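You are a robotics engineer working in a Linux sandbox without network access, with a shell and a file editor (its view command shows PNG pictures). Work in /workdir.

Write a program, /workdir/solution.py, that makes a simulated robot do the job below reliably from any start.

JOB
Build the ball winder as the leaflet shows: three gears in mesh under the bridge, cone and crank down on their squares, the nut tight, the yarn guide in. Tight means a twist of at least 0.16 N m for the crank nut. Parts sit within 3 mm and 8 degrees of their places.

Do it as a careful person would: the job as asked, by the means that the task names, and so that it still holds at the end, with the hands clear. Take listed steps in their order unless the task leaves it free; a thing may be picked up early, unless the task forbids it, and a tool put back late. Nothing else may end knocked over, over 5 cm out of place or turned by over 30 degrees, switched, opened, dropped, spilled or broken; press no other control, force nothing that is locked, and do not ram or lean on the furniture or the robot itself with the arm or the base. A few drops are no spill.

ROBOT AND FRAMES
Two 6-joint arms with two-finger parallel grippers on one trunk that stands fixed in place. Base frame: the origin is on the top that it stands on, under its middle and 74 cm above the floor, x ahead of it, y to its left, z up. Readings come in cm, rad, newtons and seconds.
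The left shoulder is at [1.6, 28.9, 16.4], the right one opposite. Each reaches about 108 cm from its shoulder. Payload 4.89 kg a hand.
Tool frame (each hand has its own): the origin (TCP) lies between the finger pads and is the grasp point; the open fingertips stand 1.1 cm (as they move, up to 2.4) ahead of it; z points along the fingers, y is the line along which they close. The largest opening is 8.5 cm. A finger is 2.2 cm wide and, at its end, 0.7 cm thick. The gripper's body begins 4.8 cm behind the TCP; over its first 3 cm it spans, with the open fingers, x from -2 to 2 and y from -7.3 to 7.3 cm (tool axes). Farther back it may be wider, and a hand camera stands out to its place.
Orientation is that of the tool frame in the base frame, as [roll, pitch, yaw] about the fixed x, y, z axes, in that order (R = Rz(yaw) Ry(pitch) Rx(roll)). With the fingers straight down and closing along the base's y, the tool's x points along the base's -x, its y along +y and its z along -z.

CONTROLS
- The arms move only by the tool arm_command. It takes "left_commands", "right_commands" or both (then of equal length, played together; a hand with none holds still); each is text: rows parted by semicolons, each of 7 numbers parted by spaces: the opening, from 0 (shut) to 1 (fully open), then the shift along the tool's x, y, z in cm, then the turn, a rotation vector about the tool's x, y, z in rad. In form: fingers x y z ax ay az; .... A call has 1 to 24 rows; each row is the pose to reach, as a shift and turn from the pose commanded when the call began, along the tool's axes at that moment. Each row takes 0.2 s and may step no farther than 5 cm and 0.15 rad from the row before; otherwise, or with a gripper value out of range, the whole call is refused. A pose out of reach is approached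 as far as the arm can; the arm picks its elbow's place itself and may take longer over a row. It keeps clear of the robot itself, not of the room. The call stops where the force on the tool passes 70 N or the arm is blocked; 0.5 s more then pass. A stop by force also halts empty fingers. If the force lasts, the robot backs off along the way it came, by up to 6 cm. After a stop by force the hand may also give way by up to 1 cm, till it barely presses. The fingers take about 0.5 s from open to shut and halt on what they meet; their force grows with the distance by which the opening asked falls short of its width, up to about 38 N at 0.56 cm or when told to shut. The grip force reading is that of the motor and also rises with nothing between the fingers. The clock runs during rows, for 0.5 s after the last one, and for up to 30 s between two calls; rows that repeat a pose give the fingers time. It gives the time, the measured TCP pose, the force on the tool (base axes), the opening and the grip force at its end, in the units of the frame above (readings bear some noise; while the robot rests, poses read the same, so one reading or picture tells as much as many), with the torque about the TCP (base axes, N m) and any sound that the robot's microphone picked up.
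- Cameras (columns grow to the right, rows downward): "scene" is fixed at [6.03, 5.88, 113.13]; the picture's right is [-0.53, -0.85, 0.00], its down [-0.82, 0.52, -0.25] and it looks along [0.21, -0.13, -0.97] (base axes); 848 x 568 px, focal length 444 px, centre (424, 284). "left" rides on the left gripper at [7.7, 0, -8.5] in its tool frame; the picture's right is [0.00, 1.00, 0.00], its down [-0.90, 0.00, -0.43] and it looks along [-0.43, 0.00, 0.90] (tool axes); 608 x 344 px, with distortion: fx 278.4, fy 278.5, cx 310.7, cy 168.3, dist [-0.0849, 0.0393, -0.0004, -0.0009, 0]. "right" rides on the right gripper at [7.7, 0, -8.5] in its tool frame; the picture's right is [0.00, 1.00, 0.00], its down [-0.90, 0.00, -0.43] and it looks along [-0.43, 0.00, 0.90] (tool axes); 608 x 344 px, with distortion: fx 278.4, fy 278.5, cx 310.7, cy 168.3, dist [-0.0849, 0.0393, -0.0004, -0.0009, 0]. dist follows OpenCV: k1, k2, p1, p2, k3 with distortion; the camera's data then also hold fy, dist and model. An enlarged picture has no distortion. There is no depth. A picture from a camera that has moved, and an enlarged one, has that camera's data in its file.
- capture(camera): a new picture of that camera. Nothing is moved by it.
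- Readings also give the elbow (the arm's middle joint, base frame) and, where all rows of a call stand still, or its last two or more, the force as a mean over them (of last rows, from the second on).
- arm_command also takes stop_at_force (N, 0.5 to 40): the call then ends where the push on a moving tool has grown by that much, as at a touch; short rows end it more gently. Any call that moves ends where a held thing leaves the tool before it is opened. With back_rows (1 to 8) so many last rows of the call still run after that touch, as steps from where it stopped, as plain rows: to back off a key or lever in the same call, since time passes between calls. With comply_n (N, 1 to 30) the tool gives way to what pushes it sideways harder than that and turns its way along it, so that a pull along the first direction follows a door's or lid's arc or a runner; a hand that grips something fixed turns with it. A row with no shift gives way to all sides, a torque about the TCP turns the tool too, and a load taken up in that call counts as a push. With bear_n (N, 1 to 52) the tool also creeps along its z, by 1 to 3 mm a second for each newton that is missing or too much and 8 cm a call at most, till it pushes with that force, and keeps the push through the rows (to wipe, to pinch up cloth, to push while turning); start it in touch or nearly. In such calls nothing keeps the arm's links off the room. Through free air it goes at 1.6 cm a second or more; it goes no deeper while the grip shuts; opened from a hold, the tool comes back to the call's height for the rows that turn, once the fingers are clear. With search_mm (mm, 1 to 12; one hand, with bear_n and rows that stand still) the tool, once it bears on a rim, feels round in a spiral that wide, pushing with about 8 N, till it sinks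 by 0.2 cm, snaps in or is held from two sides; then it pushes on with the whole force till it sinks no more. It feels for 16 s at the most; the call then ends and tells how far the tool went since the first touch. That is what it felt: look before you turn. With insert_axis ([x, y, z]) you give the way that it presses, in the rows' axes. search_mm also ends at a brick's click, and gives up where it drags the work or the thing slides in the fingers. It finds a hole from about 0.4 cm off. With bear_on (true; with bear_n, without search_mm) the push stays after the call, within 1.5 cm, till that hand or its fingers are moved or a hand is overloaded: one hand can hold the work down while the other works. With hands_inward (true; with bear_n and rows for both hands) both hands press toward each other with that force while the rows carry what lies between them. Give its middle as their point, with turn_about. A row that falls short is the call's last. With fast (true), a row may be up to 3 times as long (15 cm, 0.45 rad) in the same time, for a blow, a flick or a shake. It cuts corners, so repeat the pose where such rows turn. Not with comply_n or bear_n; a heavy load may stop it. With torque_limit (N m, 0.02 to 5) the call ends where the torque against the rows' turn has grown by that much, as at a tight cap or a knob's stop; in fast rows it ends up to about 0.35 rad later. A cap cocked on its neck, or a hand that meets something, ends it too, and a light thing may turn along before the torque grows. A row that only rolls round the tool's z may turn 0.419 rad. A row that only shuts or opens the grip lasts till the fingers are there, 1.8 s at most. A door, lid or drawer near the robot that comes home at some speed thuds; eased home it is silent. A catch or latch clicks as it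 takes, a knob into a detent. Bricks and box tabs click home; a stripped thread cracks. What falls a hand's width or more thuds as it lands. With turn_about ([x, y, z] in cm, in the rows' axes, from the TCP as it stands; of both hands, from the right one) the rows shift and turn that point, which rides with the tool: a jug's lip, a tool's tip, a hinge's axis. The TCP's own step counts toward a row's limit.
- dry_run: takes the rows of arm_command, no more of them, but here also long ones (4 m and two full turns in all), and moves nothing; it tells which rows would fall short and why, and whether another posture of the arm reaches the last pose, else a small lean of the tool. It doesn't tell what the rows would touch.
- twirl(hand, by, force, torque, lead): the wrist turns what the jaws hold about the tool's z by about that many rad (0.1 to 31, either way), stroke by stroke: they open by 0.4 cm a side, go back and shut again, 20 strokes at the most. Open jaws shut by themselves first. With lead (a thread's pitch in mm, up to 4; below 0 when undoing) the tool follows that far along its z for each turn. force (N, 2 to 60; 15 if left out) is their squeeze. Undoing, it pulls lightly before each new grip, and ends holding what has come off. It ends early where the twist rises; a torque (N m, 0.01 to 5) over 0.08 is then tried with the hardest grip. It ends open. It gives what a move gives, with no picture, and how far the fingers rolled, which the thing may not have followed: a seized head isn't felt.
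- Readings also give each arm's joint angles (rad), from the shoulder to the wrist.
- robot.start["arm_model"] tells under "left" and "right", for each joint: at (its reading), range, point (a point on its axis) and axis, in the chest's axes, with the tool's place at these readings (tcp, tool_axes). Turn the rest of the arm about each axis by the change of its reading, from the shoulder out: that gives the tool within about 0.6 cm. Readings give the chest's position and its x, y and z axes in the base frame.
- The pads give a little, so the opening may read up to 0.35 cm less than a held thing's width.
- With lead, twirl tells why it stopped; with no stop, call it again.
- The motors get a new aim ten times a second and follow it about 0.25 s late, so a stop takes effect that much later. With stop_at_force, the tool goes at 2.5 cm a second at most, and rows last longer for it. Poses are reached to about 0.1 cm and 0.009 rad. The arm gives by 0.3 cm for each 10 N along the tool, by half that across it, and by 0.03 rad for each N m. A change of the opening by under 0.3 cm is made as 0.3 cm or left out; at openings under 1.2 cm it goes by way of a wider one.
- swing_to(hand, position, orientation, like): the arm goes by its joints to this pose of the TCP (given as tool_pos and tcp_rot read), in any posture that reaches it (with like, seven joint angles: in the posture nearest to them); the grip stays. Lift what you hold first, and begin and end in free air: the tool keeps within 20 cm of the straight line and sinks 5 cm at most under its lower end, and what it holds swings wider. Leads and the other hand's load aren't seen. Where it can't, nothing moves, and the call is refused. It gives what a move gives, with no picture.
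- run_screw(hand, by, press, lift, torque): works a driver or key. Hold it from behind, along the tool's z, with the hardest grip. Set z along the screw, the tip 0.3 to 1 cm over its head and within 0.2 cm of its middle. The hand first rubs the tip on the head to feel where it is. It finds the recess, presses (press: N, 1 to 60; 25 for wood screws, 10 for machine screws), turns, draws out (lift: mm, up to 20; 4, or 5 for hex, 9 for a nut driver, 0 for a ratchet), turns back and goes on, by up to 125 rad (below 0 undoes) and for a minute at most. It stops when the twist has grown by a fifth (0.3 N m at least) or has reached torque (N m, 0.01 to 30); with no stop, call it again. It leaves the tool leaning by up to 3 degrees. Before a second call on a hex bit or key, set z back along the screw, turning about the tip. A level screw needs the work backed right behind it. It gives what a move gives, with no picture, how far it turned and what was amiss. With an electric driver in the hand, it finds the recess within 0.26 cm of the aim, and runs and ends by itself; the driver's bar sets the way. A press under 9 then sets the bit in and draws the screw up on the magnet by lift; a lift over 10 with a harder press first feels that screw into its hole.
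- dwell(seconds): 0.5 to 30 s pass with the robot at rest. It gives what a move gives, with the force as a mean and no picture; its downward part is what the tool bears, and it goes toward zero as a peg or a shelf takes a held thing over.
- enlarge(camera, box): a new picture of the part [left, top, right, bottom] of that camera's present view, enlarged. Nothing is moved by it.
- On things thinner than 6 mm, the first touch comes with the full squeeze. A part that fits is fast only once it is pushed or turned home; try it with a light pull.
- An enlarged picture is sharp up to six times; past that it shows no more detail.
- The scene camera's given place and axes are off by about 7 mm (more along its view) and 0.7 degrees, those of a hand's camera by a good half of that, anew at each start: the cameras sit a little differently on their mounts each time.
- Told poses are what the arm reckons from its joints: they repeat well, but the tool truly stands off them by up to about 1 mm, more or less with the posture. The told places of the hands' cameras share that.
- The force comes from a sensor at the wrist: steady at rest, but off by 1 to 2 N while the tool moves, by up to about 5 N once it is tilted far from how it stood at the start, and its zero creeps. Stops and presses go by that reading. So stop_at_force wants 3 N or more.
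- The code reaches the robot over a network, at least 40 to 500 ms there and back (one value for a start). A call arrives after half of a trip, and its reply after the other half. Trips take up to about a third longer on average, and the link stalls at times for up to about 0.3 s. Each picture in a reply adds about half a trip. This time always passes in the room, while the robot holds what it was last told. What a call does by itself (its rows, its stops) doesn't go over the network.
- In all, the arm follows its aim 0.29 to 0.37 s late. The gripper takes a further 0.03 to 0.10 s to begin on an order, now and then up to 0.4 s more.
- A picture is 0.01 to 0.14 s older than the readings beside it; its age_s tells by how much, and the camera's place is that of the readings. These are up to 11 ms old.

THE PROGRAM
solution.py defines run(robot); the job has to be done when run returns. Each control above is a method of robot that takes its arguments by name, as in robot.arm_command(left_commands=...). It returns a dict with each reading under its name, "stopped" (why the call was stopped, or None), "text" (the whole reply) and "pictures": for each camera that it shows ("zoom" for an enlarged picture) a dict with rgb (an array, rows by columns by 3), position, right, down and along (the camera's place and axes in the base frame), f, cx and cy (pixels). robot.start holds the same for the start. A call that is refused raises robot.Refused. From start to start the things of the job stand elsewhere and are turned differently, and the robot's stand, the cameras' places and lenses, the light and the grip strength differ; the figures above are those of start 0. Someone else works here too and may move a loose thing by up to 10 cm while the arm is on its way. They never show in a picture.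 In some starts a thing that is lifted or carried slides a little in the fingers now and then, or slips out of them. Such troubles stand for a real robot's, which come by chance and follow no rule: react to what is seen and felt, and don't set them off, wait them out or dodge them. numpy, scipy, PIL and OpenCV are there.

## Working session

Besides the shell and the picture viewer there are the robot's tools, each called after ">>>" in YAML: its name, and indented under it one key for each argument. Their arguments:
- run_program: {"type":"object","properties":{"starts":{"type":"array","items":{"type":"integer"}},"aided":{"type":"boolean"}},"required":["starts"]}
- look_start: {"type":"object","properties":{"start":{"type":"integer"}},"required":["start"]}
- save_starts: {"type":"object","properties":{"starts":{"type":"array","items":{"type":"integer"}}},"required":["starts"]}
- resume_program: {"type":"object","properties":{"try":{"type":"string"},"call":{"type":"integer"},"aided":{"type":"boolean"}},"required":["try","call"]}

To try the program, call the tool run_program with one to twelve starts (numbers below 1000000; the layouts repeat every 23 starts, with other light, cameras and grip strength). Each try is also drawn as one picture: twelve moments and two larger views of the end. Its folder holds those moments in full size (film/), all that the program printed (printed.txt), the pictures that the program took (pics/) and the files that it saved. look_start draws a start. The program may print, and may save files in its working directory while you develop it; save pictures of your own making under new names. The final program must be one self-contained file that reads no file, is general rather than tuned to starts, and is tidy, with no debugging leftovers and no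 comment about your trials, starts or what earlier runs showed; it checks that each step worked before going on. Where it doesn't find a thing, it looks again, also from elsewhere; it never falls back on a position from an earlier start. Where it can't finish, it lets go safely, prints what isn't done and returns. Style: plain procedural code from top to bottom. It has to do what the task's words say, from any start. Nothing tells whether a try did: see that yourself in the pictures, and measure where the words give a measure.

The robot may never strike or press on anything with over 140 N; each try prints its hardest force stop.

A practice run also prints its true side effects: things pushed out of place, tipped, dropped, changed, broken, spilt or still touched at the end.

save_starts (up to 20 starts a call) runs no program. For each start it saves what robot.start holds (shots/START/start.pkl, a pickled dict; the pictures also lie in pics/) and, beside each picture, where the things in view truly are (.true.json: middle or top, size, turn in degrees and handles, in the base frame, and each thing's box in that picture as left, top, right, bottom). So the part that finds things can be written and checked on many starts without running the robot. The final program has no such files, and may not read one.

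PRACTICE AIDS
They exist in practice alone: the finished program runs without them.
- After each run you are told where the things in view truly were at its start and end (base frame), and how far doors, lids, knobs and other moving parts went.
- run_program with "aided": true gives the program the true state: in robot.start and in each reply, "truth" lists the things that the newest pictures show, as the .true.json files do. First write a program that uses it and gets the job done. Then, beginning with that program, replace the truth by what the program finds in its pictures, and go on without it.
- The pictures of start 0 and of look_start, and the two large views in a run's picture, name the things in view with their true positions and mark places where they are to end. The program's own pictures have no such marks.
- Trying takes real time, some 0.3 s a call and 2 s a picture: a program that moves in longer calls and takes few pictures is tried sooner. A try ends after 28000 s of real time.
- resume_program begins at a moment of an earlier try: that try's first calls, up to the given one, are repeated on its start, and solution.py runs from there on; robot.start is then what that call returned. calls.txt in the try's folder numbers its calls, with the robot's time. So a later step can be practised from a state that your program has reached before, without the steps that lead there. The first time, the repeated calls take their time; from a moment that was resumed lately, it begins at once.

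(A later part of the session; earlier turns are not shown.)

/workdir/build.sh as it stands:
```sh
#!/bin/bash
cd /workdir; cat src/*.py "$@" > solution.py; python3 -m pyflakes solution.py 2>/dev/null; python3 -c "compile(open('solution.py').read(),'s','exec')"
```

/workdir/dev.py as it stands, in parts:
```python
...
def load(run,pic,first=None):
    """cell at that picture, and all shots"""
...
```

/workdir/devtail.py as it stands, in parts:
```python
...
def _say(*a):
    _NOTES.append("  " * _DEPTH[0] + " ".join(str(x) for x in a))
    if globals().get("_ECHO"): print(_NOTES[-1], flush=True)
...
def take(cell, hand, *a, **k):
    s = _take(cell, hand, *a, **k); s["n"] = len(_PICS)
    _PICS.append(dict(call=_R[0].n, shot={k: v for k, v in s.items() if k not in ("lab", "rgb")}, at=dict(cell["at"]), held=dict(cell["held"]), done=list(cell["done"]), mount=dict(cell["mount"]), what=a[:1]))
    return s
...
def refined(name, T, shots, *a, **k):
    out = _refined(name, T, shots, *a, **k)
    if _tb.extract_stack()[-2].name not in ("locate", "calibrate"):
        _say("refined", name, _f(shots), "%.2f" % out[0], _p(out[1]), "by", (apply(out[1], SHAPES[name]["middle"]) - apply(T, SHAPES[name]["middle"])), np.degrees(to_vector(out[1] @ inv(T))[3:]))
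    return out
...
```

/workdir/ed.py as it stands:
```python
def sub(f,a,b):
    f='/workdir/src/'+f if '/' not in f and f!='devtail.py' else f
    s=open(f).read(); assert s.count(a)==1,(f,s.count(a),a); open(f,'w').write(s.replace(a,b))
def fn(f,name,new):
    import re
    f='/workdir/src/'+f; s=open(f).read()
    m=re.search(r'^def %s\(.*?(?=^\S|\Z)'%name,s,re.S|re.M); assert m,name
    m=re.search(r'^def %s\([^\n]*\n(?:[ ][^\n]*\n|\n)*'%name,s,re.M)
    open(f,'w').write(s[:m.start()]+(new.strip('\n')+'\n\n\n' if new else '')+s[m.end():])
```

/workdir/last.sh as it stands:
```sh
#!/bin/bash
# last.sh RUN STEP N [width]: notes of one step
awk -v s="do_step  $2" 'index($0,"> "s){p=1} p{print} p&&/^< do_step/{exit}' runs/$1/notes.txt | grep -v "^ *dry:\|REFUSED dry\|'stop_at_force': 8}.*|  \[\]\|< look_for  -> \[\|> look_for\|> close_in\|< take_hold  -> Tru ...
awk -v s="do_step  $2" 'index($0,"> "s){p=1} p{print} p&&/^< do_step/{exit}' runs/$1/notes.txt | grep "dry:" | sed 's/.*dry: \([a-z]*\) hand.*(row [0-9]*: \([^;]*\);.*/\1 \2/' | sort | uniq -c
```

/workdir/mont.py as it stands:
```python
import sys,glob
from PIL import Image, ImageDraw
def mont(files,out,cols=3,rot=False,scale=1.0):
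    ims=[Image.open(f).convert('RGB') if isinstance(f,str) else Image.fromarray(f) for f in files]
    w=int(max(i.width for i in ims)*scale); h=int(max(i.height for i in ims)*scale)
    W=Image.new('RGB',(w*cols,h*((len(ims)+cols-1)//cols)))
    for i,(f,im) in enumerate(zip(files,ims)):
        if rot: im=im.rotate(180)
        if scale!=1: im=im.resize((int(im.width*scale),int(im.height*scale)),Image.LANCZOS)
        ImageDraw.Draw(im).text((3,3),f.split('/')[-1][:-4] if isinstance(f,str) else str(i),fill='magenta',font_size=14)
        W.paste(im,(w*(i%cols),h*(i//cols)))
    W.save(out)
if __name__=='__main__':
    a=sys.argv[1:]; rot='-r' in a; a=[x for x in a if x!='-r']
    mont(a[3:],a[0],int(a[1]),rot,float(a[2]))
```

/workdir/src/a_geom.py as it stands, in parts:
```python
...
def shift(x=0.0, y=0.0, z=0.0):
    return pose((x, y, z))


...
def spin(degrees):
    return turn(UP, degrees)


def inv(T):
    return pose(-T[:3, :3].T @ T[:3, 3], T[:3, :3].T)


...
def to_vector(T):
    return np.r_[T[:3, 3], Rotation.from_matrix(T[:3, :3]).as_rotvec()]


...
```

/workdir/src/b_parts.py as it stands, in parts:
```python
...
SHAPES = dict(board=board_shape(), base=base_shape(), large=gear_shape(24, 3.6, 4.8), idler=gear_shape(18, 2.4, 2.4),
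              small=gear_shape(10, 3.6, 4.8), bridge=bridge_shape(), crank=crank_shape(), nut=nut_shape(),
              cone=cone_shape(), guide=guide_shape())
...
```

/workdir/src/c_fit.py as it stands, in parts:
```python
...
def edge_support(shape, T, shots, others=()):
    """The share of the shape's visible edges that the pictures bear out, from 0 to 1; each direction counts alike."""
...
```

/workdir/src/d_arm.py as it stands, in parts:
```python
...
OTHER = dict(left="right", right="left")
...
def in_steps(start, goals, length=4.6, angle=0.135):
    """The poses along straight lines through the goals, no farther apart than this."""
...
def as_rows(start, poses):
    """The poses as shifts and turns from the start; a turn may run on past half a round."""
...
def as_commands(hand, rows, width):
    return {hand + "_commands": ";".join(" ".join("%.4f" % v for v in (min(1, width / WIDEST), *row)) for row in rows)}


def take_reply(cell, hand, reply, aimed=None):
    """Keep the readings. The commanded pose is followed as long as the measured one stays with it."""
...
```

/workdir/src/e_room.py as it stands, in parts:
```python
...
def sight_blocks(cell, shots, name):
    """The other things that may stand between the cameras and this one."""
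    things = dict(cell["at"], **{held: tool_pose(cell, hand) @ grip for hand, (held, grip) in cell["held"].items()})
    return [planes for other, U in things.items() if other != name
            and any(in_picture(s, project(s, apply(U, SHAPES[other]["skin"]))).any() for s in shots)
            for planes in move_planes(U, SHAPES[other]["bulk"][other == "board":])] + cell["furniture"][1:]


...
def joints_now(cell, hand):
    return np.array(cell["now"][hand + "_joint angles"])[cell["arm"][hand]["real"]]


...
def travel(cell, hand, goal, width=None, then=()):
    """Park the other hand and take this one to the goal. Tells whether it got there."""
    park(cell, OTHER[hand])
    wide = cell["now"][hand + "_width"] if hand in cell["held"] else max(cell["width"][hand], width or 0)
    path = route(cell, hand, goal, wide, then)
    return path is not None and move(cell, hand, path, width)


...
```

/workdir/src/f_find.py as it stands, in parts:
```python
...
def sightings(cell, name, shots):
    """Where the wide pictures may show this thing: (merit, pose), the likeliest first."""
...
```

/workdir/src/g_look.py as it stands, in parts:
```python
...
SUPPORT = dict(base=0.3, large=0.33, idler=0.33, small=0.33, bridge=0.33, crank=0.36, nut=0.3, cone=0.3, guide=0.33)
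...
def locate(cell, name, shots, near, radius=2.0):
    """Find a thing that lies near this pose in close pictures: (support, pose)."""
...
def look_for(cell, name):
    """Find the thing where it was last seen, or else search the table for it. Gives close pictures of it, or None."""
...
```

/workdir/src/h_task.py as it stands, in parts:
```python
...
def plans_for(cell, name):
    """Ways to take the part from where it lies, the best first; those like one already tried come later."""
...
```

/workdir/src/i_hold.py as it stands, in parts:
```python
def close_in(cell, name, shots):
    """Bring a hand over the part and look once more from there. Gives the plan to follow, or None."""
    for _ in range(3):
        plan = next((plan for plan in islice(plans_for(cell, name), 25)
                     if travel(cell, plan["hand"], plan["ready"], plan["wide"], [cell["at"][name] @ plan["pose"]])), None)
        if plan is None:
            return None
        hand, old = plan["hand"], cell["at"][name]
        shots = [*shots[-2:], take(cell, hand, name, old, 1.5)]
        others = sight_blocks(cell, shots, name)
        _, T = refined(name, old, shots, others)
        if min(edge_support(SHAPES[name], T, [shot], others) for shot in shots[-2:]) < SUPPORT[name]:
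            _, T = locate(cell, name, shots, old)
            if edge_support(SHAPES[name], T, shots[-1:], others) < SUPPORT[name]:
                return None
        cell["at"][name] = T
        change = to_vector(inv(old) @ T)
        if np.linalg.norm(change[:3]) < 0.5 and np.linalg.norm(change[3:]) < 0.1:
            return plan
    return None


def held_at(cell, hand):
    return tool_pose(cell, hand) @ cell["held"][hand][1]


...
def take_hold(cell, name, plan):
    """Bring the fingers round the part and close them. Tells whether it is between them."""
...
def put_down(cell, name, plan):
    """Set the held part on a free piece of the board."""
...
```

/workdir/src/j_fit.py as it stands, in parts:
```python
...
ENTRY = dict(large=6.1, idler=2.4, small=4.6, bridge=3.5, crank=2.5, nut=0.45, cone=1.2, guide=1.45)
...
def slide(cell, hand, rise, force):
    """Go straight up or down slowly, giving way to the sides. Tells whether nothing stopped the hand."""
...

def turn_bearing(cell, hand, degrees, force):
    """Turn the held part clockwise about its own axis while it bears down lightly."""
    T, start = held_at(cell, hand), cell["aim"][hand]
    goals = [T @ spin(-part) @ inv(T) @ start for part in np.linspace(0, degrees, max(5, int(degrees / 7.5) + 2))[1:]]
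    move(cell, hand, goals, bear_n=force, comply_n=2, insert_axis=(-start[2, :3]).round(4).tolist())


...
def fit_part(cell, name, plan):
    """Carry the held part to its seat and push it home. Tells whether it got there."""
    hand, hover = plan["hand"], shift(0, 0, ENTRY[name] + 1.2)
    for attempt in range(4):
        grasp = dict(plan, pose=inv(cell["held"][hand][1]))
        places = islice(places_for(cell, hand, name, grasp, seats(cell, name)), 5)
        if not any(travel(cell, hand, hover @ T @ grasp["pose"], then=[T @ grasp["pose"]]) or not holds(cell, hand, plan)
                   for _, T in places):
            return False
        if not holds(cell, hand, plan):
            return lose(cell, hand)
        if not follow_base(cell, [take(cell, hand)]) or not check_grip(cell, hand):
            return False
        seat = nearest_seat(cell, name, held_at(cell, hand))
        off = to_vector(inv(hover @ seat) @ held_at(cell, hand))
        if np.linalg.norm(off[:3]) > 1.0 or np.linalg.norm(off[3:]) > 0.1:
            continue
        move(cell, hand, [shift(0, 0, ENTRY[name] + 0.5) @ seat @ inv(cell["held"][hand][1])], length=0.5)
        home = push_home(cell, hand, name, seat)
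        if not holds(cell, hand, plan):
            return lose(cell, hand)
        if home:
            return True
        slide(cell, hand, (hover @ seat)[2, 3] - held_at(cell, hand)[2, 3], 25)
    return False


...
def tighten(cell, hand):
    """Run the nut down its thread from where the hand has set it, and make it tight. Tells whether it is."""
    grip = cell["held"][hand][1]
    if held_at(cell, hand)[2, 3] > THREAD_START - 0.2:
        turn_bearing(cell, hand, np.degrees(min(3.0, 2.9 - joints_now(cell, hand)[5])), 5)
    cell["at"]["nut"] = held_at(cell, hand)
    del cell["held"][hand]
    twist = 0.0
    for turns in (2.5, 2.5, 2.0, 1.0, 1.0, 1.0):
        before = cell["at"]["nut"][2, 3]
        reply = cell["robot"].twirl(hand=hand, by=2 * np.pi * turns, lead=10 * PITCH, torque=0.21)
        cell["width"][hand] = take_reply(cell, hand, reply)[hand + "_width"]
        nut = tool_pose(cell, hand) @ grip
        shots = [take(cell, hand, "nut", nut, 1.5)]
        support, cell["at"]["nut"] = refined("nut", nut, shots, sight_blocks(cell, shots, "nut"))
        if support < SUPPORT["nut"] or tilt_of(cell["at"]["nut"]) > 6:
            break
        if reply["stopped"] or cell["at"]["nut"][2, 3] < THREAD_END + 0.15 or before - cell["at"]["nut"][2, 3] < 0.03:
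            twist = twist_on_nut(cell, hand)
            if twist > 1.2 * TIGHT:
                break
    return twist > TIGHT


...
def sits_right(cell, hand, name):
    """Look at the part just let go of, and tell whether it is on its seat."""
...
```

```bash
cd /workdir && ./last.sh 026_start32 idler 9 220; ./last.sh 026_start38 large 20 200; ./last.sh 026_start47 large 8 200;  ./last.sh 026_start47 cone 100 170 | grep -v "bear_n: 6"
```

```text
> do_step idler #74 t=131
 = locate idler [pic16] (31.20 34.80 0.90 h5.0 t0.0) -> [0.84 (31.09 34.83 1.04 h2.8 t0.1)] 
 refined idler [pic16 pic17] 0.71 (31.10 34.83 1.01 h2.8 t0.2) by [ 0. -0. -0.03] [-0.02 -0.33 0.01]
 < close_in -> plan[left direct=True cost=1.0 w=4.0/6.2 G=(-0.00 -0.00 3.72 h15.0 t0.0)] (4s)
 = is_seated idler -> False off [ 8.43 32.99 -1.41 -0.06 -0.21 2.73] 
 < take_hold -> False 
 = locate idler [pic18] (31.10 34.83 1.01 h2.8 t0.2) -> [0.00 (31.10 34.83 1.01 h2.8 t0.2)] (4s)
 = sightings idler [pic19 pic20 pic21 pic22] -> [[0.28 (24.15 37.70 0.90 h0.0 t0.0)] [0.00 (32.00 -41.30 0.90 h10.0 t0.0)] [0.00 (49.25 -24.50 0.90 h10.0 t0.0)] [0.00 (14.80 -2.55 0.90 h15.0 t0.0)]] 
 = locate idler [pic23] (24.15 37.70 0.90 h0.0 t0.0) -> [0.86 (24.24 37.65 1.05 h1.5 t0.1)] 
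> do_step large #48 t=51
 = locate large [pic10] (20.55 35.20 0.90 h5.0 t0.0) -> [0.87 (20.61 35.25 1.03 h16.8 t0.1)] 
 refined large [pic10 pic11] 0.77 (20.61 35.24 1.06 h16.8 t0.1) by [ 0.01 -0.01 0.02] [-0.07 0.01 0.02]
 < close_in -> plan[left direct=True cost=6.4 w=4.0/6.2 G=(0.11 -0.40 4.00 h-75.0 t20.0)] (6s)
 = is_seated large -> False off [-2.06 26.99 -1.34 -0.07 -0.04 16.64] 
 = follow_base [pic12] -> True (22.70 2.05 0.00 h0.1 t0.0) sup 0.57 
 refined large [pic13] 0.68 (22.70 8.34 9.61 h0.2 t0.3) by [ 0. 0.05 -0.07] [-0.01 0.09 0.12]
 #67 t=93 {comply_n: 2, stop_at_force: 18} [22.81, 7.82, 9.65] F [0.0, 0.0, 0.0] M [-0.03, -0.04, 0.03] w 2.16 | []
 #68 t=98 {comply_n: 2, stop_at_force: 18} [22.81, 7.78, 6.94] F [-0.6, 0.1, -0.5] M [-0.03, -0.11, -0.01] w 2.16 | row 23 (left hand) []
 #69 t=104 {bear_n: 12, search_mm: 3, insert_axis: [-0.3485, -0.0015, 0.9373]} [22.93, 7.69, 6.72] F [-1.1, 0.3, -0.1] M [0.01, -0.07, 0.02] w 2.16 | row 2 (left hand): it sank and bears again, or is 
 #70 t=106 {comply_n: 2, stop_at_force: 18} [22.93, 7.68, 6.72] F [-3.5, 3.7, 15.4] M [0.13, -0.03, 0.0] w 2.16 | []
 < push_home -> False 
 #71 t=109 {comply_n: 2, stop_at_force: 25} [22.92, 7.68, 8.38] F [-4.8, 3.0, -3.8] M [0.11, 0.04, 0.02] w 2.16 | []
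 #72 t=113 {comply_n: 2, stop_at_force: 25} [22.98, 7.68, 10.74] F [-3.7, 2.7, -3.6] M [0.14, 0.22, 0.07] w 2.16 | []
 #73 t=117 {comply_n: 2, stop_at_force: 25} [23.17, 7.53, 13.27] F [0.1, 0.1, -0.9] M [-0.01, 0.0, 0.02] w 2.16 | []
 = follow_base [pic14] -> True (22.76 2.02 0.00 h-0.0 t0.0) sup 0.56 
 refined large [pic15] 0.67 (22.68 8.22 9.45 h1.4 t1.2) by [-0.01 -0.01 -0.28] [-0.84 -0.3 1.58]
 #80 t=126 {comply_n: 2, stop_at_force: 18} [22.91, 7.73, 9.93] F [0.0, -0.2, -0.1] M [-0.01, -0.01, 0.02] w 2.16 | []
 #81 t=131 {comply_n: 2, stop_at_force: 18} [22.89, 7.73, 6.74] F [-0.8, 1.1, 6.4] M [0.08, 0.03, 0.02] w 2.16 | []
 < push_home -> True 
> do_step large #48 t=56
 = locate large [pic10] (23.20 23.10 0.90 h5.0 t0.0) -> [0.89 (23.23 23.13 1.04 h21.8 t0.2)] 
 refined large [pic10 pic11] 0.40 (23.24 23.13 1.05 h21.8 t0.2) by [0. 0. 0.01] [-0.05 -0.01 0.01]
 = locate large [pic10 pic11] (23.23 23.13 1.04 h21.8 t0.2) -> [0.40 (23.24 23.13 1.05 h21.8 t0.2)] (7s)
 < close_in -> None (11s)
 = is_seated large -> False off [ 0.52 19.88 -1.36 0.01 0.16 21.8 ] 
 = locate large [pic12] (23.23 23.13 1.04 h21.8 t0.2) -> [0.10 (22.14 20.39 2.41 h64.3 t33.7)] 
 = sightings large [pic13 pic14 pic15 pic16] -> [[0.27 (22.40 17.95 0.90 h5.0 t0.0)] [0.00 (11.90 -62.50 0.00 h10.0 t0.0)] [0.00 (50.20 -35.45 0.00 h5.0 t0.0)]] 
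> do_step cone #257 t=547
 = locate cone [pic56] (33.54 -21.26 0.90 h0.0 t0.0) -> [0.66 (33.61 -21.15 1.06 h-1.7 t0.1)] 
 refined cone [pic56 pic57] 0.64 (33.61 -21.15 1.02 h-3.4 t0.0) by [-0.01 -0.01 -0.04] [ 0.04 -0.06 -1.72]
 < close_in -> plan[right direct=True cost=0.0 w=5.5/7.8 G=(-0.00 -0.00 6.80 h15.0 t0.0)] 
 = follow_base [pic58] -> True (22.58 -2.91 -0.00 h0.4 t0.0) sup 0.70 
 refined cone [pic59] 0.62 (22.49 -7.38 8.44 h28.6 t0.3) by [-0.03 0. 0.02] [ 0.1 0.15 -1.55]
 #278 t=577 {comply_n: 2, stop_at_force: 5} [22.67, -7.3, 13.98] F [-0.7, 1.3, 0.1] M [-0.16, -0.11, 0.01] w 3.79 | row 7 (right hand) []
 #292 t=599 {comply_n: 2, stop_at_force: 14} [22.74, -7.32, 14.03] F [0.0, 0.6, 2.3] M [-0.07, 0.04, 0.0] w 3.79 | row 5 (right hand) []
 < push_home -> False 
 #293 t=602 {comply_n: 2, stop_at_force: 25} [22.7, -7.33, 15.1] F [0.2, 0.8, -1.0] M [-0.12, -0.01, -0.02] w 3.79 | []
 = follow_base [pic60] -> True (22.61 -2.90 -0.00 h0.4 t0.0) sup 0.62 
 refined cone [pic61] 0.62 (22.65 -7.31 8.35 h30.4 t0.3) by [ 0.02 0.01 -0.04] [-0.4 0.22 -0.07]
 #300 t=611 {comply_n: 2, stop_at_force: 5} [22.65, -7.34, 13.93] F [-0.6, 0.2, 0.7] M [-0.1, -0.07, 0.0] w 3.79 | row 6 (right hand) []
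 #314 t=633 {comply_n: 2, stop_at_force: 14} [22.7, -7.31, 13.96] F [-0.6, 0.3, 1.9] M [-0.09, -0.02, 0.0] w 3.79 | row 5 (right hand) []
 < push_home -> False 
 #315 t=636 {comply_n: 2, stop_at_force: 25} [22.7, -7.31, 15.17] F [-0.7, 0.7, -1.4] M [-0.08, -0.12, -0.03] w 3.79 | []
 = follow_base [pic62] -> True (22.59 -2.91 -0.01 h0.4 t0.0) sup 0.67 
 refined cone [pic63] 0.61 (22.61 -7.37 8.41 h30.0 t0.5) by [-0.01 -0.03 -0.03] [-0.28 0.31 -0.13]
 #322 t=645 {comply_n: 2, stop_at_force: 5} [22.61, -7.34, 13.85] F [-0.6, 0.8, 0.6] M [-0.06, -0.09, 0.0] w 3.79 | row 7 (right hand) []
 #336 t=668 {comply_n: 2, stop_at_force: 14} [22.57, -7.28, 13.85] F [-0.9, 0.5, 0.7] M [-0.13, -0.19, 0.0] w 3.79 | row 6 (right hand) []
 < push_home -> False 
 #337 t=670 {comply_n: 2, stop_at_force: 25} [22.57, -7.28, 15.2] F [0.3, 0.3, -0.2] M [-0.03, 0.04, -0.02] w 3.79 | []
 = follow_base [pic64] -> True (22.61 -2.89 -0.01 h0.4 t0.0) sup 0.69 
 refined cone [pic65] 0.61 (22.63 -7.30 8.43 h30.7 t0.3) by [0. 0.04 0.04] [-0.22 0.06 0.42]
 #344 t=680 {comply_n: 2, stop_at_force: 5} [22.64, -7.36, 13.8] F [-0.3, 1.1, 1.3] M [-0.16, -0.06, 0.0] w 3.79 | row 7 (right hand) []
 #346 t=683 {comply_n: 2, stop_at_force: 14} [22.65, -7.35, 12.82] F [-1.0, -0.5, 8.0] M [-0.15, 0.07, 0.0] w 3.79 | []
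 < push_home -> True 
 < fit_part -> True 
 = follow_base [pic66] -> True (22.58 -2.89 -0.01 h0.3 t0.0) sup 0.69 
 refined cone [pic67] 0.64 (22.58 -7.28 6.06 h24.5 t0.1) by [-0.09 0. 0.03] [-0.04 -0.15 1.75]
 = is_seated cone -> True off [0. 0.05 0.07 0.08 0. 0. ] 
 < sits_right -> True 
< do_step -> True (5s)
```

```bash
cd /workdir && ./last.sh 026_start47 cone 100 150 | grep "bear_n: 6" | sed 's/{.*}//' | head -42 | awk '{printf "%s %s %s %s F%s%s%s M%s%s%s\n",$1,$3,$4,$5,$7,$8,$9,$11,$12,$13}' | paste - - ; for d in runs/02[3-6]_*; do echo -n "${d#runs/0}:"; ./last.sh ${d#runs/} cone 200 150 | awk '/bear_n: 6/{n++} /< push_home/{printf " %d%s",n,($4=="True"?"":"!"); n=0}'; echo -n "; "; done
```

```text
#279 [22.7, -7.28, 13.98] F[-0.7,0.3,5.6] M[-0.18,0.04,0.01]	#280 [22.72, -7.28, 13.98] F[-0.5,-0.5,5.1] M[-0.05,0.07,0.03]
#281 [22.73, -7.28, 13.99] F[-1.2,-0.6,8.0] M[-0.15,0.05,0.03]	#282 [22.72, -7.29, 13.99] F[-1.1,-0.3,5.4] M[-0.06,-0.02,0.01]
#283 [22.73, -7.28, 13.99] F[-0.8,-0.4,8.6] M[-0.16,0.07,0.01]	#284 [22.72, -7.3, 14.0] F[-1.0,-0.6,5.7] M[-0.07,-0.02,0.0]
#285 [22.73, -7.29, 14.0] F[-1.4,-1.3,7.9] M[-0.05,0.0,0.02]	#286 [22.74, -7.29, 14.0] F[-0.3,-0.7,6.3] M[-0.09,0.09,0.02]
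#287 [22.71, -7.32, 14.0] F[-0.4,-0.5,5.2] M[-0.04,0.03,0.01]	#288 [22.71, -7.33, 14.0] F[-1.2,-0.1,5.4] M[-0.16,0.02,-0.03]
#289 [22.68, -7.29, 14.01] F[0.2,-0.8,5.6] M[-0.19,-0.04,-0.01]	#290 [22.7, -7.32, 14.01] F[-1.3,0.4,5.2] M[-0.21,-0.03,0.0]
#291 [22.7, -7.33, 14.01] F[-1.2,-0.2,5.7] M[-0.12,0.0,0.01]	#301 [22.68, -7.32, 13.93] F[-0.8,-0.4,5.5] M[-0.1,0.04,0.0]
#302 [22.68, -7.33, 13.93] F[-1.4,-0.3,5.1] M[-0.12,0.0,0.0]	#303 [22.7, -7.31, 13.92] F[-1.5,-0.7,8.2] M[-0.1,0.03,0.01]
#304 [22.68, -7.29, 13.93] F[-0.4,0.0,5.6] M[-0.1,0.14,-0.01]	#305 [22.7, -7.3, 13.94] F[-1.1,0.1,5.0] M[-0.12,0.03,0.0]
#306 [22.68, -7.33, 13.94] F[-0.7,0.0,5.7] M[-0.12,0.11,0.03]	#307 [22.69, -7.29, 13.94] F[-2.1,0.3,5.9] M[-0.1,-0.11,-0.01]
#308 [22.68, -7.3, 13.94] F[-0.1,-0.7,6.2] M[-0.09,0.02,0.0]	#309 [22.68, -7.29, 13.95] F[-0.8,0.1,5.7] M[-0.04,0.02,0.02]
#310 [22.69, -7.3, 13.95] F[-0.8,0.4,5.1] M[-0.03,-0.08,0.01]	#311 [22.65, -7.3, 13.95] F[-1.0,0.2,5.2] M[-0.05,-0.04,-0.01]
#312 [22.67, -7.31, 13.95] F[-1.3,0.6,5.2] M[-0.08,-0.04,0.03]	#313 [22.68, -7.31, 13.95] F[0.5,0.0,5.5] M[-0.07,-0.02,0.0]
#323 [22.63, -7.31, 13.85] F[-1.6,-0.4,5.2] M[-0.08,-0.07,0.0]	#324 [22.64, -7.3, 13.85] F[-1.6,-0.4,5.8] M[-0.05,-0.06,0.0]
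#325 [22.66, -7.32, 13.85] F[-0.7,0.2,5.4] M[-0.15,0.04,0.01]	#326 [22.65, -7.31, 13.85] F[-0.8,0.9,4.6] M[-0.25,0.03,0.01]
#327 [22.64, -7.32, 13.85] F[-1.5,0.1,5.6] M[-0.16,-0.06,0.02]	#328 [22.59, -7.28, 13.84] F[-0.2,-1.1,5.0] M[-0.18,-0.15,-0.02]
#329 [22.59, -7.3, 13.84] F[0.1,0.2,5.3] M[-0.21,-0.03,0.0]	#330 [22.63, -7.32, 13.84] F[-0.3,0.8,7.5] M[-0.05,0.03,0.04]
#331 [22.59, -7.27, 13.84] F[0.3,-1.5,5.7] M[-0.23,-0.09,0.01]	#332 [22.6, -7.31, 13.84] F[-0.4,0.8,5.6] M[-0.07,-0.1,-0.01]
#333 [22.63, -7.28, 13.84] F[0.2,-0.7,5.3] M[-0.2,-0.04,0.0]	#334 [22.6, -7.33, 13.86] F[0.2,0.4,4.1] M[-0.07,-0.05,-0.01]
#335 [22.59, -7.28, 13.86] F[0.1,-0.1,4.8] M[-0.12,0.07,0.0]	#345 [22.62, -7.36, 13.3] F[-0.7,0.3,-0.3] M[-0.04,-0.09,0.0]
23_start1: 13! 0; 23_start11: 3; 23_start16: 13! 1; 23_start18: 1; 23_start20:; 23_start5: 1; 24_start23: 3; 24_start25: 7; 24_start26:; 24_start27:; 24_start29:; 24_start30: 13! 13! 13! 1; 24_start33:; 24_start37:; 24_start43: 0; 24_start44:; 25_start26: 13! 0; 25_start27: 1; 25_start29: 5; 25_start33: 13! 13! 13! 0; 25_start37: 5; 25_start44: 13! 2; 26_start31: 4; 26_start32: 4; 26_start35:; 26_start36: 8; 26_start38: 0; 26_start40: 1; 26_start42: 13! 4; 26_start45: 4; 26_start47: 13! 13! 13! 1; 26_start51: 1; 26_start53: 13! 1; 26_start55: 4; 
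```

```bash
cd /workdir && cat > t21.py <<'EOF'
from dev import *
run='runs/026_start47'
cell,S,L,PP=load(run,58)
ims=[S[k]['rgb'][::-1,::-1].copy() for k in (56,57,58,60,62,64)]
mont(ims,'v.png',2)
EOF
python3 t21.py
```

```text
(no output)
```

View /workdir/v.png

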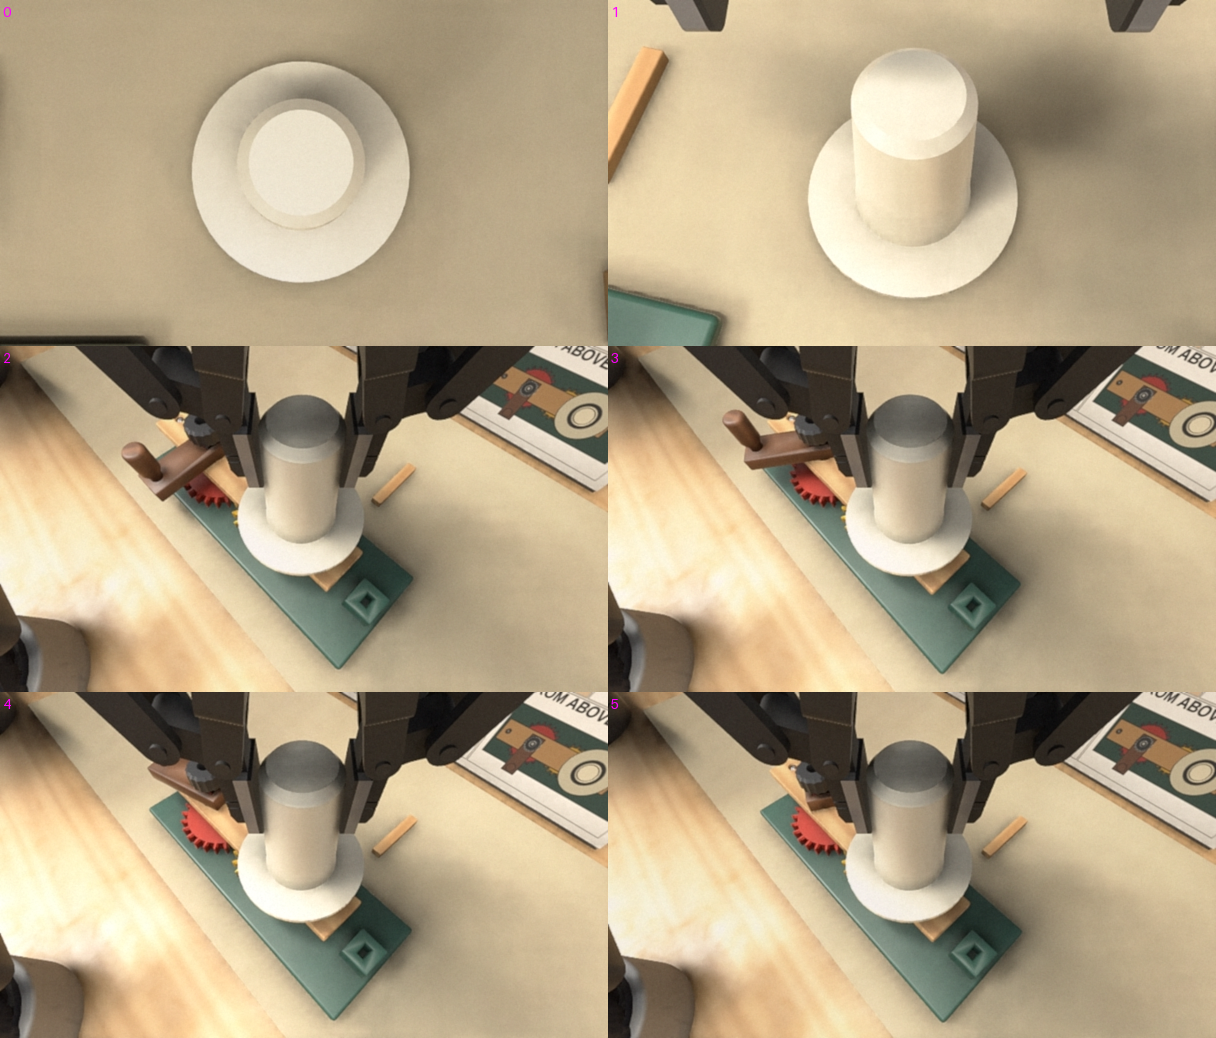

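```bash
cd /workdir && cp -r src src_026 && cat > e7.py <<'EOF'
from ed import *
fn('i_hold.py','close_in','''
def close_in(cell, name, shots):
    """Bring a hand over the part and look once more from there. Gives the plan to follow, or None."""
    for _ in range(3):
        old = cell["at"][name]
        plan = next((plan for plan in islice(plans_for(cell, name), 25)
                     if travel(cell, plan["hand"], plan["ready"], plan["wide"], [old @ plan["pose"]])), None)
        if plan is None:
            return None
        shots = [*shots[-2:], take(cell, plan["hand"], name, old, 1.5)]
        others = sight_blocks(cell, shots, name)
        support, T = refined(name, old, shots[-1:], others)
        if support < 1.2 * SUPPORT[name]:
            support, T = max((support, T), locate(cell, name, shots[-1:], old), key=lambda fit: fit[0])
        if support < SUPPORT[name]:
            return None
        # Pictures from several ways give the depth better, as long as their told places agree.
        joint = refined(name, T, shots, others)[1]
        cell["at"][name] = joint if edge_support(SHAPES[name], joint, shots[-1:], others) > 0.9 * support else T
        change = to_vector(inv(old) @ cell["at"][name])
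        if np.linalg.norm(change[:3]) < 0.5 and np.linalg.norm(change[3:]) < 0.1:
            return plan
    return None
''')
fn('j_fit.py','turn_bearing','')
fn('j_fit.py','push_home','''
def height_over(cell, hand, seat):
    return held_at(cell, hand)[2, 3] - seat[2, 3]


def push_home(cell, hand, name, seat):
    """From above its seat, bring the held part down on it. Tells whether it went all the way.

    The cone's square hole can't be seen, so the cone is lifted and turned on until it sinks."""
    for way in (0, 11, 22, 33, 44, -11, -22, -33, -44) if name == "cone" else (0,):
        above = shift(0, 0, ENTRY[name] + 0.5) @ seat @ spin(way) @ inv(cell["held"][hand][1])
        move(cell, hand, [shift(0, 0, above[2, 3] - cell["aim"][hand][2, 3]) @ cell["aim"][hand], above], length=0.5)
        slide(cell, hand, -height_over(cell, hand, seat) - 0.25, dict(nut=5, cone=10).get(name, 18))
        if height_over(cell, hand, seat) < 0.85:
            break
    else:
        if name == "cone":
            return False
    if height_over(cell, hand, seat) > 0.25:
        axis = (-cell["aim"][hand][2, :3]).round(4).tolist()
        move(cell, hand, [cell["aim"][hand]] * 2, bear_n=25 if name == "guide" else 12, search_mm=3, insert_axis=axis)
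        slide(cell, hand, -max(0, height_over(cell, hand, seat)) - 0.25, 18)
    return height_over(cell, hand, seat) < 0.25
''')
sub('j_fit.py','''        move(cell, hand, [shift(0, 0, ENTRY[name] + 0.5) @ seat @ inv(cell["held"][hand][1])], length=0.5)
        home''','''        home''')
sub('j_fit.py','''        turn_bearing(cell, hand, np.degrees(min(3.0, 2.9 - joints_now(cell, hand)[5])), 5)
''','''        nut, start, angle = held_at(cell, hand), cell["aim"][hand], np.degrees(min(3.0, 2.9 - joints_now(cell, hand)[5]))
        goals = [nut @ spin(-part) @ inv(nut) @ start for part in np.linspace(0, angle, max(5, int(angle / 7.5) + 2))[1:]]
        move(cell, hand, goals, bear_n=5, comply_n=2)
''')
EOF
python3 e7.py; cat > devdrop.py <<'EOF'


# ---- development only: forced drops
_SALT, _CHANCE = 1, 0.6
_DROP = dict(armed=False, rng=None, count={})
_fit_part0, _move0, _do_step0 = fit_part, move, do_step
def fit_part(cell, name, plan):
    if _DROP["rng"] is None:
        _DROP["rng"] = np.random.default_rng([_SALT, int(cell["robot"].start["pictures"]["left"]["rgb"].sum())])
    _DROP["armed"] = _DROP["rng"].random() < _CHANCE and _DROP["count"].get(name, 0) < 2
    try: return _fit_part0(cell, name, plan)
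    finally: _DROP["armed"] = False
def move(cell, hand, goals, width=None, length=4.6, **options):
    if not (_DROP["armed"] and hand in cell["held"] and not options):
        return _move0(cell, hand, goals, width, length, **options)
    _DROP["armed"] = False; name = cell["held"][hand][0]; _DROP["count"][name] = _DROP["count"].get(name, 0) + 1
    steps = in_steps(cell["aim"][hand], goals, length)
    dist = np.cumsum([0.01 + np.linalg.norm(a[:2, 3] - b[:2, 3]) for a, b in zip([cell["aim"][hand]] + steps, steps)])
    k = int(np.searchsorted(dist, dist[-1] * min(0.9999, 1.1 * _DROP["rng"].random() ** 0.7)))
    if k > 12: _move0(cell, hand, steps[:k - 12], None, length); steps, k = steps[k - 12:], 12
    steps = (steps + [steps[-1]] * 5)[:k + 4]
    rows = as_rows(cell["aim"][hand], steps)[1:]
    w = cell["now"][hand + "_width"] + 1.5
    text = ";".join(as_commands(hand, [r], 0.0 if i < max(0, k - 1) else w)[hand + "_commands"] for i, r in enumerate(rows))
    take_reply(cell, hand, cell["robot"].arm_command(**{hand + "_commands": text}))
    _move0(cell, hand, [cell["aim"][hand]], 0.0)
    cell["robot"].dwell(seconds=1.5)
    got = cell["robot"].capture(camera="scene").get("truth") or []
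    got = got["things"] if isinstance(got, dict) else got
    _say("DROP", name, "from", steps[k][:3, 3], "truth", [{a: b for a, b in t.items() if a not in ("box", "name", "handles")} for t in got if name in t["name"].split()[-1] or t["name"].startswith(name + " gear")])
    cell["now"] = dict(cell["now"], stopped="dev drop")
    return False
def do_step(cell, name):
    try: ok = _do_step0(cell, name)
    except Exception:
        _say(_tb.format_exc()); print(_tb.format_exc()[-200:]); ok = False
    if not ok:
        print("FAILED", name)
        if cell["held"]: return False
        if name in ("large", "idler", "small", "crank") or 1: cell["at"].setdefault(name, shift(0, 0, -50))
    return True
EOF
./build.sh devdrop.py devtail.py; python3 - <<'EOF'
import pickle
L=pickle.load(open('/workdir/runs/026_start51/log.pkl','rb'))
print(L[0][2]['truth'] if isinstance(L[0][2]['truth'],dict) and 0 else str(L[0][2]['truth'])[:700])
z=[o for n,k,o in L if n=='enlarge'][17]; print(z.keys(), z['pictures']['zoom']['rgb'].shape); print(str(z.get('truth'))[:900])
EOF
```

```text
[{'name': 'large gear', 'centre': [20.1, 37.1, 3.3], 'size': [7.7, 7.7, 4.8], 'yaw': 142.0, 'tilt': 0, 'foot_top_z': [0.9, 5.7]}, {'name': 'idler gear', 'centre': [32.3, 38.7, 2.1], 'size': [5.9, 5.9, 2.4], 'yaw': -126.0, 'tilt': 0, 'foot_top_z': [0.9, 3.3]}, {'name': 'small gear', 'centre': [33.6, 17.4, 3.3], 'size': [3.5, 3.4, 4.8], 'yaw': -118.0, 'tilt': 0, 'foot_top_z': [0.9, 5.7]}, {'name': 'gear bridge', 'centre': [34.2, 2.0, 2.2], 'size': [21.3, 3.8, 0.9], 'yaw': -90.0, 'tilt': 0, 'foot_top_z': [1.7, 2.6]}, {'name': 'winding cone', 'centre': [37.8, -15.8, 4.9], 'size': [8.0, 8.0, 8.0], 'yaw': -95.0, 'tilt': 0, 'foot_top_z': [0.9, 8.9]}, {'name': 'yarn guide', 'centre': [28.7, -29.0, 6
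dict_keys(['stopped', 'text', '2.55 times; it has an f, cx and cy of its own', 'truth', 'pictures']) (346, 608, 3)
[{'name': 'large gear', 'centre': [23.7, 17.8, 5.1], 'size': [7.7, 7.7, 4.8], 'yaw': 149.0, 'tilt': 36, 'foot_top_z': [0.2, 10.0]}, {'name': 'idler gear', 'centre': [32.3, 38.7, 2.1], 'size': [5.9, 5.9, 2.4], 'yaw': -126.0, 'tilt': 0, 'foot_top_z': [0.9, 3.3]}, {'name': 'small gear', 'centre': [33.6, 17.4, 3.3], 'size': [3.5, 3.4, 4.8], 'yaw': -118.0, 'tilt': 0, 'foot_top_z': [0.9, 5.7]}, {'name': 'gear bridge', 'centre': [34.2, 2.0, 2.2], 'size': [21.3, 3.8, 0.9], 'yaw': -90.0, 'tilt': 0, 'foot_top_z': [1.7, 2.6]}, {'name': 'winding cone', 'centre': [37.8, -15.8, 4.9], 'size': [8.0, 8.0, 8.0], 'yaw': -95.0, 'tilt': 0, 'foot_top_z': [0.9, 8.9]}, {'name': 'yarn guide', 'centre': [28.7, -29.0, 6.5], 'size': [2.1, 1.2, 10.4], 'yaw': -90.0, 'tilt': 0, 'foot_top_z': [1.3, 11.7]}, {'name': 'crank nut', 'centre': [24.9, -28.7, 1.9], 'size': [2.8, 2.8, 1.9], 'yaw': -117.0, 'tilt': 0, 'foot_top_z
```

```bash
cd /workdir && python3 - <<'EOF'
from ed import *
s=open('devdrop.py').read()
a=s.index('    got = cell["robot"].capture(camera="scene")'); b=s.index('    cell["now"] = dict(cell["now"], stopped')
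s=s[:a]+'''    _say("DROP", name, "from", steps[k][:3, 3], "truth", _true(cell, name, hand))
'''+s[b:]+'''
def _true(cell, name, hand="left"):
    full = dict(bridge="gear bridge", cone="winding cone", crank="winder crank", nut="crank nut", guide="yarn guide").get(name, name + " gear")
    for cam in (hand, "scene", OTHER[hand]):
        for t in cell["robot"].capture(camera=cam).get("truth") or []:
            if t["name"] == full: return "%s tilt %s yaw %s" % (t["centre"], t["tilt"], t["yaw"])
'''
open('devdrop.py','w').write(s)
EOF
./build.sh devdrop.py devtail.py
cat > dr.sh <<'EOF'
#!/bin/bash
# dr.sh RUN: drops and what followed
for d in runs/$1_start*; do echo -n "${d#runs/0}: "; grep -E "DROP|^< do_step|< put_down|take_hold  -> False|push_home  -> False|sits_right  -> False|close_in  -> None|look_for  -> None|= sightings.*pic[0-9][0-9]|Traceback|held thing left" $d/notes.txt | sed -E 's/ *DROP ([a-z]+) from \[ *([-0-9]+)[.0-9]* +([-0-9]+)[.0-9]* +([-0-9]+)[.0-9]* *\] truth (.*)/@   \1 (\2 \3 \4) \5 :/; s/ yaw [-0-9.]+//; s/^< do_step  -> True.*/ok/; s/^< do_step  -> False.*/FAIL/; s/.*put_down.*/pd/; s/.*take_hold.*/TH!/; s/.*push_home.*/PUSH!/; s/.*sits_right.*/SIT!/; s/.*close_in.*/CI!/; s/.*look_for.*/LF!/; s/.*= sightings.*/sv/; s/.*held thing left.*/slip/' | tr '\n' ' ' | sed -E 's/^(sv )*//; s/(ok )+/ok /g; s/,//g' | tr '@' '\n'; echo; done
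EOF
chmod +x dr.sh
```

```text
(no output)
```

>>> run_program:
  starts: [35,47,56,57,59,61,63,65]
  aided: true

```text
start 35: the program ran to its end; ended at 1617 s after 897 calls; force stops 0; side effects: none; picture: runs/027_start35/film.png
truly, at the start (base frame, cm): large gear middle [21.1, 37.8, 3.3], turned -163.0 degrees; idler gear middle [30.7, 35.6, 2.1], turned 104.0 degrees; small gear middle [35.9, 23.9, 3.3], turned 47.0 degrees; gear bridge middle [34.2, 2.0, 2.2], turned -90.0 degrees; winding cone middle [40.5, -16.9, 4.9], turned -99.0 degrees; winder crank middle [22.7, -41.0, 2.5], turned -175.0 degrees; yarn guide middle [28.7, -29.0, 6.5], turned -90.0 degrees; crank nut middle [24.2, -31.3, 1.9], turned -45.0 degrees; ball winder leaflet middle [58.5, 2.0, 13.3], turned -90.0 degrees; winder project board middle [30.7, 2.0, 1.4], turned -90.0 degrees
truly, at the end (base frame, cm): large gear middle [22.5, 8.3, 4.7], turned -179.0 degrees; idler gear middle [29.6, 13.1, 2.8], turned 58.0 degrees; small gear middle [22.6, -2.3, 4.7], turned 21.0 degrees; gear bridge middle [22.5, 4.0, 5.4], turned -89.0 degrees; winding cone middle [22.6, -2.3, 9.9], turned -69.0 degrees; winder crank middle [20.1, 8.3, 8.0], turned -179.0 degrees; yarn guide middle [22.7, -9.1, 7.7], turned 1.0 degrees; crank nut middle [22.5, 8.3, 8.1], turned 35.0 degrees
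FAILED idler
The winder is built.
cpu 385 s, pictures 164

start 47: the program ran to its end; ended at 763 s after 503 calls; force stops 0; side effects: none; picture: runs/027_start47/film.png
truly, at the start (base frame, cm): large gear middle [23.3, 23.1, 3.3], turned -158.0 degrees; idler gear middle [34.2, 34.5, 2.1], turned -52.0 degrees; small gear middle [40.3, 3.4, 3.3], turned -161.0 degrees; gear bridge middle [34.2, -3.0, 2.2], turned -90.0 degrees; winding cone middle [33.6, -21.2, 4.9], turned -78.0 degrees; yarn guide middle [28.7, -34.0, 6.5], turned -90.0 degrees; crank nut middle [23.7, -32.0, 1.9], turned 77.0 degrees; ball winder leaflet middle [58.5, -3.0, 13.3], turned -90.0 degrees; winder project board middle [30.7, -3.0, 1.4], turned -90.0 degrees; winder base middle [22.7, -3.0, 4.7], turned -90.0 degrees
truly, at the end (base frame, cm): large gear middle [22.7, 3.2, 4.7], turned -180.0 degrees; idler gear middle [22.7, -3.2, 3.5], turned -100.0 degrees; small gear middle [22.7, -7.4, 4.7], turned 159.0 degrees; gear bridge middle [22.7, -1.1, 5.4], turned -90.0 degrees; winding cone middle [22.7, -7.4, 9.9], turned -21.0 degrees; winder crank middle [20.3, 3.2, 8.0], turned -180.0 degrees; yarn guide middle [22.7, -14.2, 7.7], turned 0.0 degrees; crank nut middle [25.3, -9.9, 3.4], turned -165.0 degrees
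FAILED nut
The winder is built.
cpu 107 s, pictures 94

start 56: the program ran to its end; ended at 1781 s after 849 calls; force stops 0; side effects: none; picture: runs/027_start56/film.png
truly, at the start (base frame, cm): large gear middle [13.0, 8.4, 2.4], turned 25.0 degrees; small gear middle [44.8, -0.8, 3.3], turned -156.0 degrees; gear bridge middle [39.2, -2.9, 2.2], turned -90.0 degrees; winding cone middle [33.7, -24.0, 4.9], turned -90.0 degrees; winder crank middle [22.9, -31.5, 3.1], turned -149.0 degrees; yarn guide middle [33.7, -34.0, 6.5], turned -90.0 degrees; ball winder leaflet middle [63.3, 1.9, 13.3], turned -91.0 degrees; winder project board middle [35.7, -3.0, 1.4], turned -90.0 degrees; winder base middle [27.7, -3.0, 4.7], turned -90.0 degrees
truly, at the end (base frame, cm): large gear middle [19.3, 5.0, 3.5], turned 83.0 degrees; small gear middle [27.7, -7.4, 4.7], turned -162.0 degrees; gear bridge middle [27.6, -1.2, 5.4], turned -90.0 degrees; winding cone middle [27.7, -7.4, 9.9], turned -70.0 degrees; winder crank middle [24.9, 3.3, 7.9], turned 170.0 degrees; yarn guide middle [44.1, -19.8, 1.5], turned -108.0 degrees; crank nut middle [27.6, 3.2, 8.1], turned -11.0 degrees
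FAILED large
FAILED crank
FAILED guide
The winder is built.
cpu 501 s, pictures 165

start 57: the program ran to its end; ended at 1235 s after 689 calls; force stops 0; side effects: none; picture: runs/027_start57/film.png
truly, at the start (base frame, cm): large gear middle [17.2, 18.6, 3.0], turned 1.0 degrees; idler gear middle [36.4, 28.4, 2.1], turned -61.0 degrees; small gear middle [44.3, 14.1, 3.3], turned -21.0 degrees; gear bridge middle [39.2, -3.0, 2.2], turned -90.0 degrees; winding cone middle [45.3, -24.1, 4.9], turned -173.0 degrees; winder crank middle [16.4, -37.2, 2.2], turned -68.0 degrees; yarn guide middle [33.7, -34.0, 6.5], turned -90.0 degrees; crank nut middle [13.1, -1.2, 1.0], turned 77.0 degrees; ball winder leaflet middle [63.5, -3.0, 13.3], turned -90.0 degrees; winder project board middle [35.7, -3.0, 1.4], turned -90.0 degrees; winder base middle [27.7, -3.0, 4.7], turned -90.0 degrees
truly, at the end (base frame, cm): large gear middle [27.6, 3.2, 4.7], turned 0.0 degrees; idler gear middle [27.7, -3.2, 3.5], turned -79.0 degrees; small gear middle [27.7, -7.5, 4.7], turned -57.0 degrees; gear bridge middle [27.6, -1.2, 5.4], turned -90.0 degrees; winding cone middle [27.7, -7.5, 9.9], turned -147.0 degrees; winder crank middle [25.2, 3.1, 8.0], turned -180.0 degrees; yarn guide middle [33.6, -18.0, 1.5], turned 89.0 degrees; crank nut middle [27.6, 3.2, 8.1], turned -56.0 degrees
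FAILED guide
The winder is built.
cpu 282 s, pictures 130

start 59: the program ran to its end; ended at 1195 s after 623 calls; force stops 0; side effects: none; picture: runs/027_start59/film.png
truly, at the start (base frame, cm): large gear middle [21.3, 25.0, 3.3], turned 175.0 degrees; idler gear middle [34.4, 30.8, 2.1], turned 71.0 degrees; small gear middle [36.6, 17.8, 3.3], turned -23.0 degrees; gear bridge middle [39.2, -3.0, 2.2], turned -90.0 degrees; winding cone middle [42.2, -24.9, 4.9], turned 146.0 degrees; winder crank middle [15.8, -27.2, 2.2], turned 47.0 degrees; yarn guide middle [33.7, -34.0, 6.5], turned -90.0 degrees; crank nut middle [22.8, -34.4, 1.9], turned -29.0 degrees; ball winder leaflet middle [63.0, -4.9, 13.3], turned -90.0 degrees; winder project board middle [35.7, -3.0, 1.4], turned -90.0 degrees; winder base middle [27.7, -3.0, 4.7], turned -90.0 degrees
truly, at the end (base frame, cm): large gear middle [27.5, 3.3, 4.7], turned -179.0 degrees; idler gear middle [27.6, -3.1, 3.5], turned 19.0 degrees; small gear middle [27.6, -7.4, 4.7], turned -54.0 degrees; gear bridge middle [27.6, -1.1, 5.4], turned -90.0 degrees; winding cone middle [27.6, -7.4, 9.9], turned -145.0 degrees; winder crank middle [25.2, 3.2, 8.0], turned -179.0 degrees; yarn guide middle [34.6, -14.7, 1.5], turned -165.0 degrees; crank nut middle [27.5, 3.3, 8.1], turned 79.0 degrees
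FAILED guide
The winder is built.
cpu 245 s, pictures 114

start 61: the program ran to its end; ended at 1698 s after 927 calls; force stops 0; side effects: none; picture: runs/027_start61/film.png
truly, at the start (base frame, cm): idler gear middle [36.5, 34.4, 2.1], turned -137.0 degrees; small gear middle [30.6, 18.9, 3.3], turned -162.0 degrees; gear bridge middle [34.2, 2.0, 2.2], turned -90.0 degrees; winding cone middle [35.5, -18.8, 4.9], turned -135.0 degrees; winder crank middle [18.7, -25.4, 3.6], turned -131.0 degrees; yarn guide middle [28.7, -29.0, 6.5], turned -90.0 degrees; crank nut middle [19.8, -34.9, 1.9], turned 35.0 degrees; ball winder leaflet middle [58.5, 2.0, 13.3], turned -90.0 degrees; winder project board middle [30.7, 2.0, 1.4], turned -90.0 degrees; winder base middle [22.7, 2.0, 4.7], turned -90.0 degrees
truly, at the end (base frame, cm): large gear middle [22.7, 8.2, 4.7], turned 179.0 degrees; idler gear middle [22.7, 1.8, 3.5], turned 160.0 degrees; gear bridge middle [27.7, 3.0, 2.6], turned -90.0 degrees; winding cone middle [22.8, -2.4, 9.9], turned -106.0 degrees; winder crank middle [22.1, -6.5, 4.7], turned 152.0 degrees; yarn guide middle [40.4, -19.9, 1.5], turned -107.0 degrees; crank nut middle [24.6, 6.3, 4.2], turned 31.0 degrees
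FAILED bridge
FAILED crank
FAILED nut
FAILED guide
The winder is built.
cpu 593 s, pictures 183

start 63: the program ran to its end; ended at 2849 s after 906 calls; force stops 0; side effects: none; picture: runs/027_start63/film.png
truly, at the start (base frame, cm): large gear middle [20.4, 33.7, 3.3], turned -139.0 degrees; idler gear middle [35.2, 27.0, 2.1], turned 98.0 degrees; small gear middle [31.9, 17.9, 3.3], turned -87.0 degrees; gear bridge middle [34.2, 2.0, 2.2], turned -90.0 degrees; winding cone middle [35.6, -20.1, 4.9], turned -152.0 degrees; winder crank middle [9.9, -20.1, 2.2], turned -67.0 degrees; yarn guide middle [28.7, -29.0, 6.5], turned -90.0 degrees; crank nut middle [25.9, -37.4, 1.9], turned 85.0 degrees; ball winder leaflet middle [58.5, 2.0, 13.3], turned -90.0 degrees
truly, at the end (base frame, cm): large gear middle [22.7, 8.2, 4.7], turned 113.0 degrees; idler gear middle [22.7, 1.8, 3.5], turned 146.0 degrees; small gear middle [22.7, -2.5, 4.7], turned 82.0 degrees; gear bridge middle [22.7, 3.8, 5.4], turned -90.0 degrees; winding cone middle [22.7, -2.5, 9.9], turned -98.0 degrees; winder crank middle [21.9, 10.4, 8.1], turned 111.0 degrees; yarn guide middle [22.7, -9.2, 7.7], turned -179.0 degrees; crank nut middle [22.7, 8.1, 8.1], turned -70.0 degrees
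FAILED nut
The winder is built.
cpu 194 s, pictures 149

start 65: the program ran to its end; ended at 1782 s after 975 calls; force stops 0; side effects: none; picture: runs/027_start65/film.png
truly, at the start (base frame, cm): idler gear middle [31.6, 31.6, 2.1], turned 17.0 degrees; small gear middle [41.5, 13.1, 3.3], turned -95.0 degrees; gear bridge middle [34.2, 2.0, 2.2], turned -90.0 degrees; winding cone middle [35.0, -17.6, 4.9], turned -97.0 degrees; winder crank middle [20.0, -19.8, 3.4], turned 2.0 degrees; yarn guide middle [28.7, -29.0, 6.5], turned -90.0 degrees; crank nut middle [23.6, -28.3, 1.9], turned 56.0 degrees; ball winder leaflet middle [58.5, 2.0, 13.3], turned -90.0 degrees
truly, at the end (base frame, cm): large gear middle [22.7, 8.2, 4.7], turned 180.0 degrees; idler gear middle [22.7, 1.8, 3.5], turned -20.0 degrees; small gear middle [22.7, -2.4, 4.7], turned -124.0 degrees; gear bridge middle [22.7, 3.8, 5.4], turned -90.0 degrees; winding cone middle [22.7, -2.4, 9.9], turned -126.0 degrees; winder crank middle [20.3, 8.2, 8.0], turned 180.0 degrees; yarn guide middle [29.6, -12.2, 1.5], turned -29.0 degrees; crank nut middle [24.0, 3.8, 7.2], turned -180.0 degrees
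FAILED bridge
FAILED nut
FAILED guide
The winder is built.
cpu 633 s, pictures 182
```

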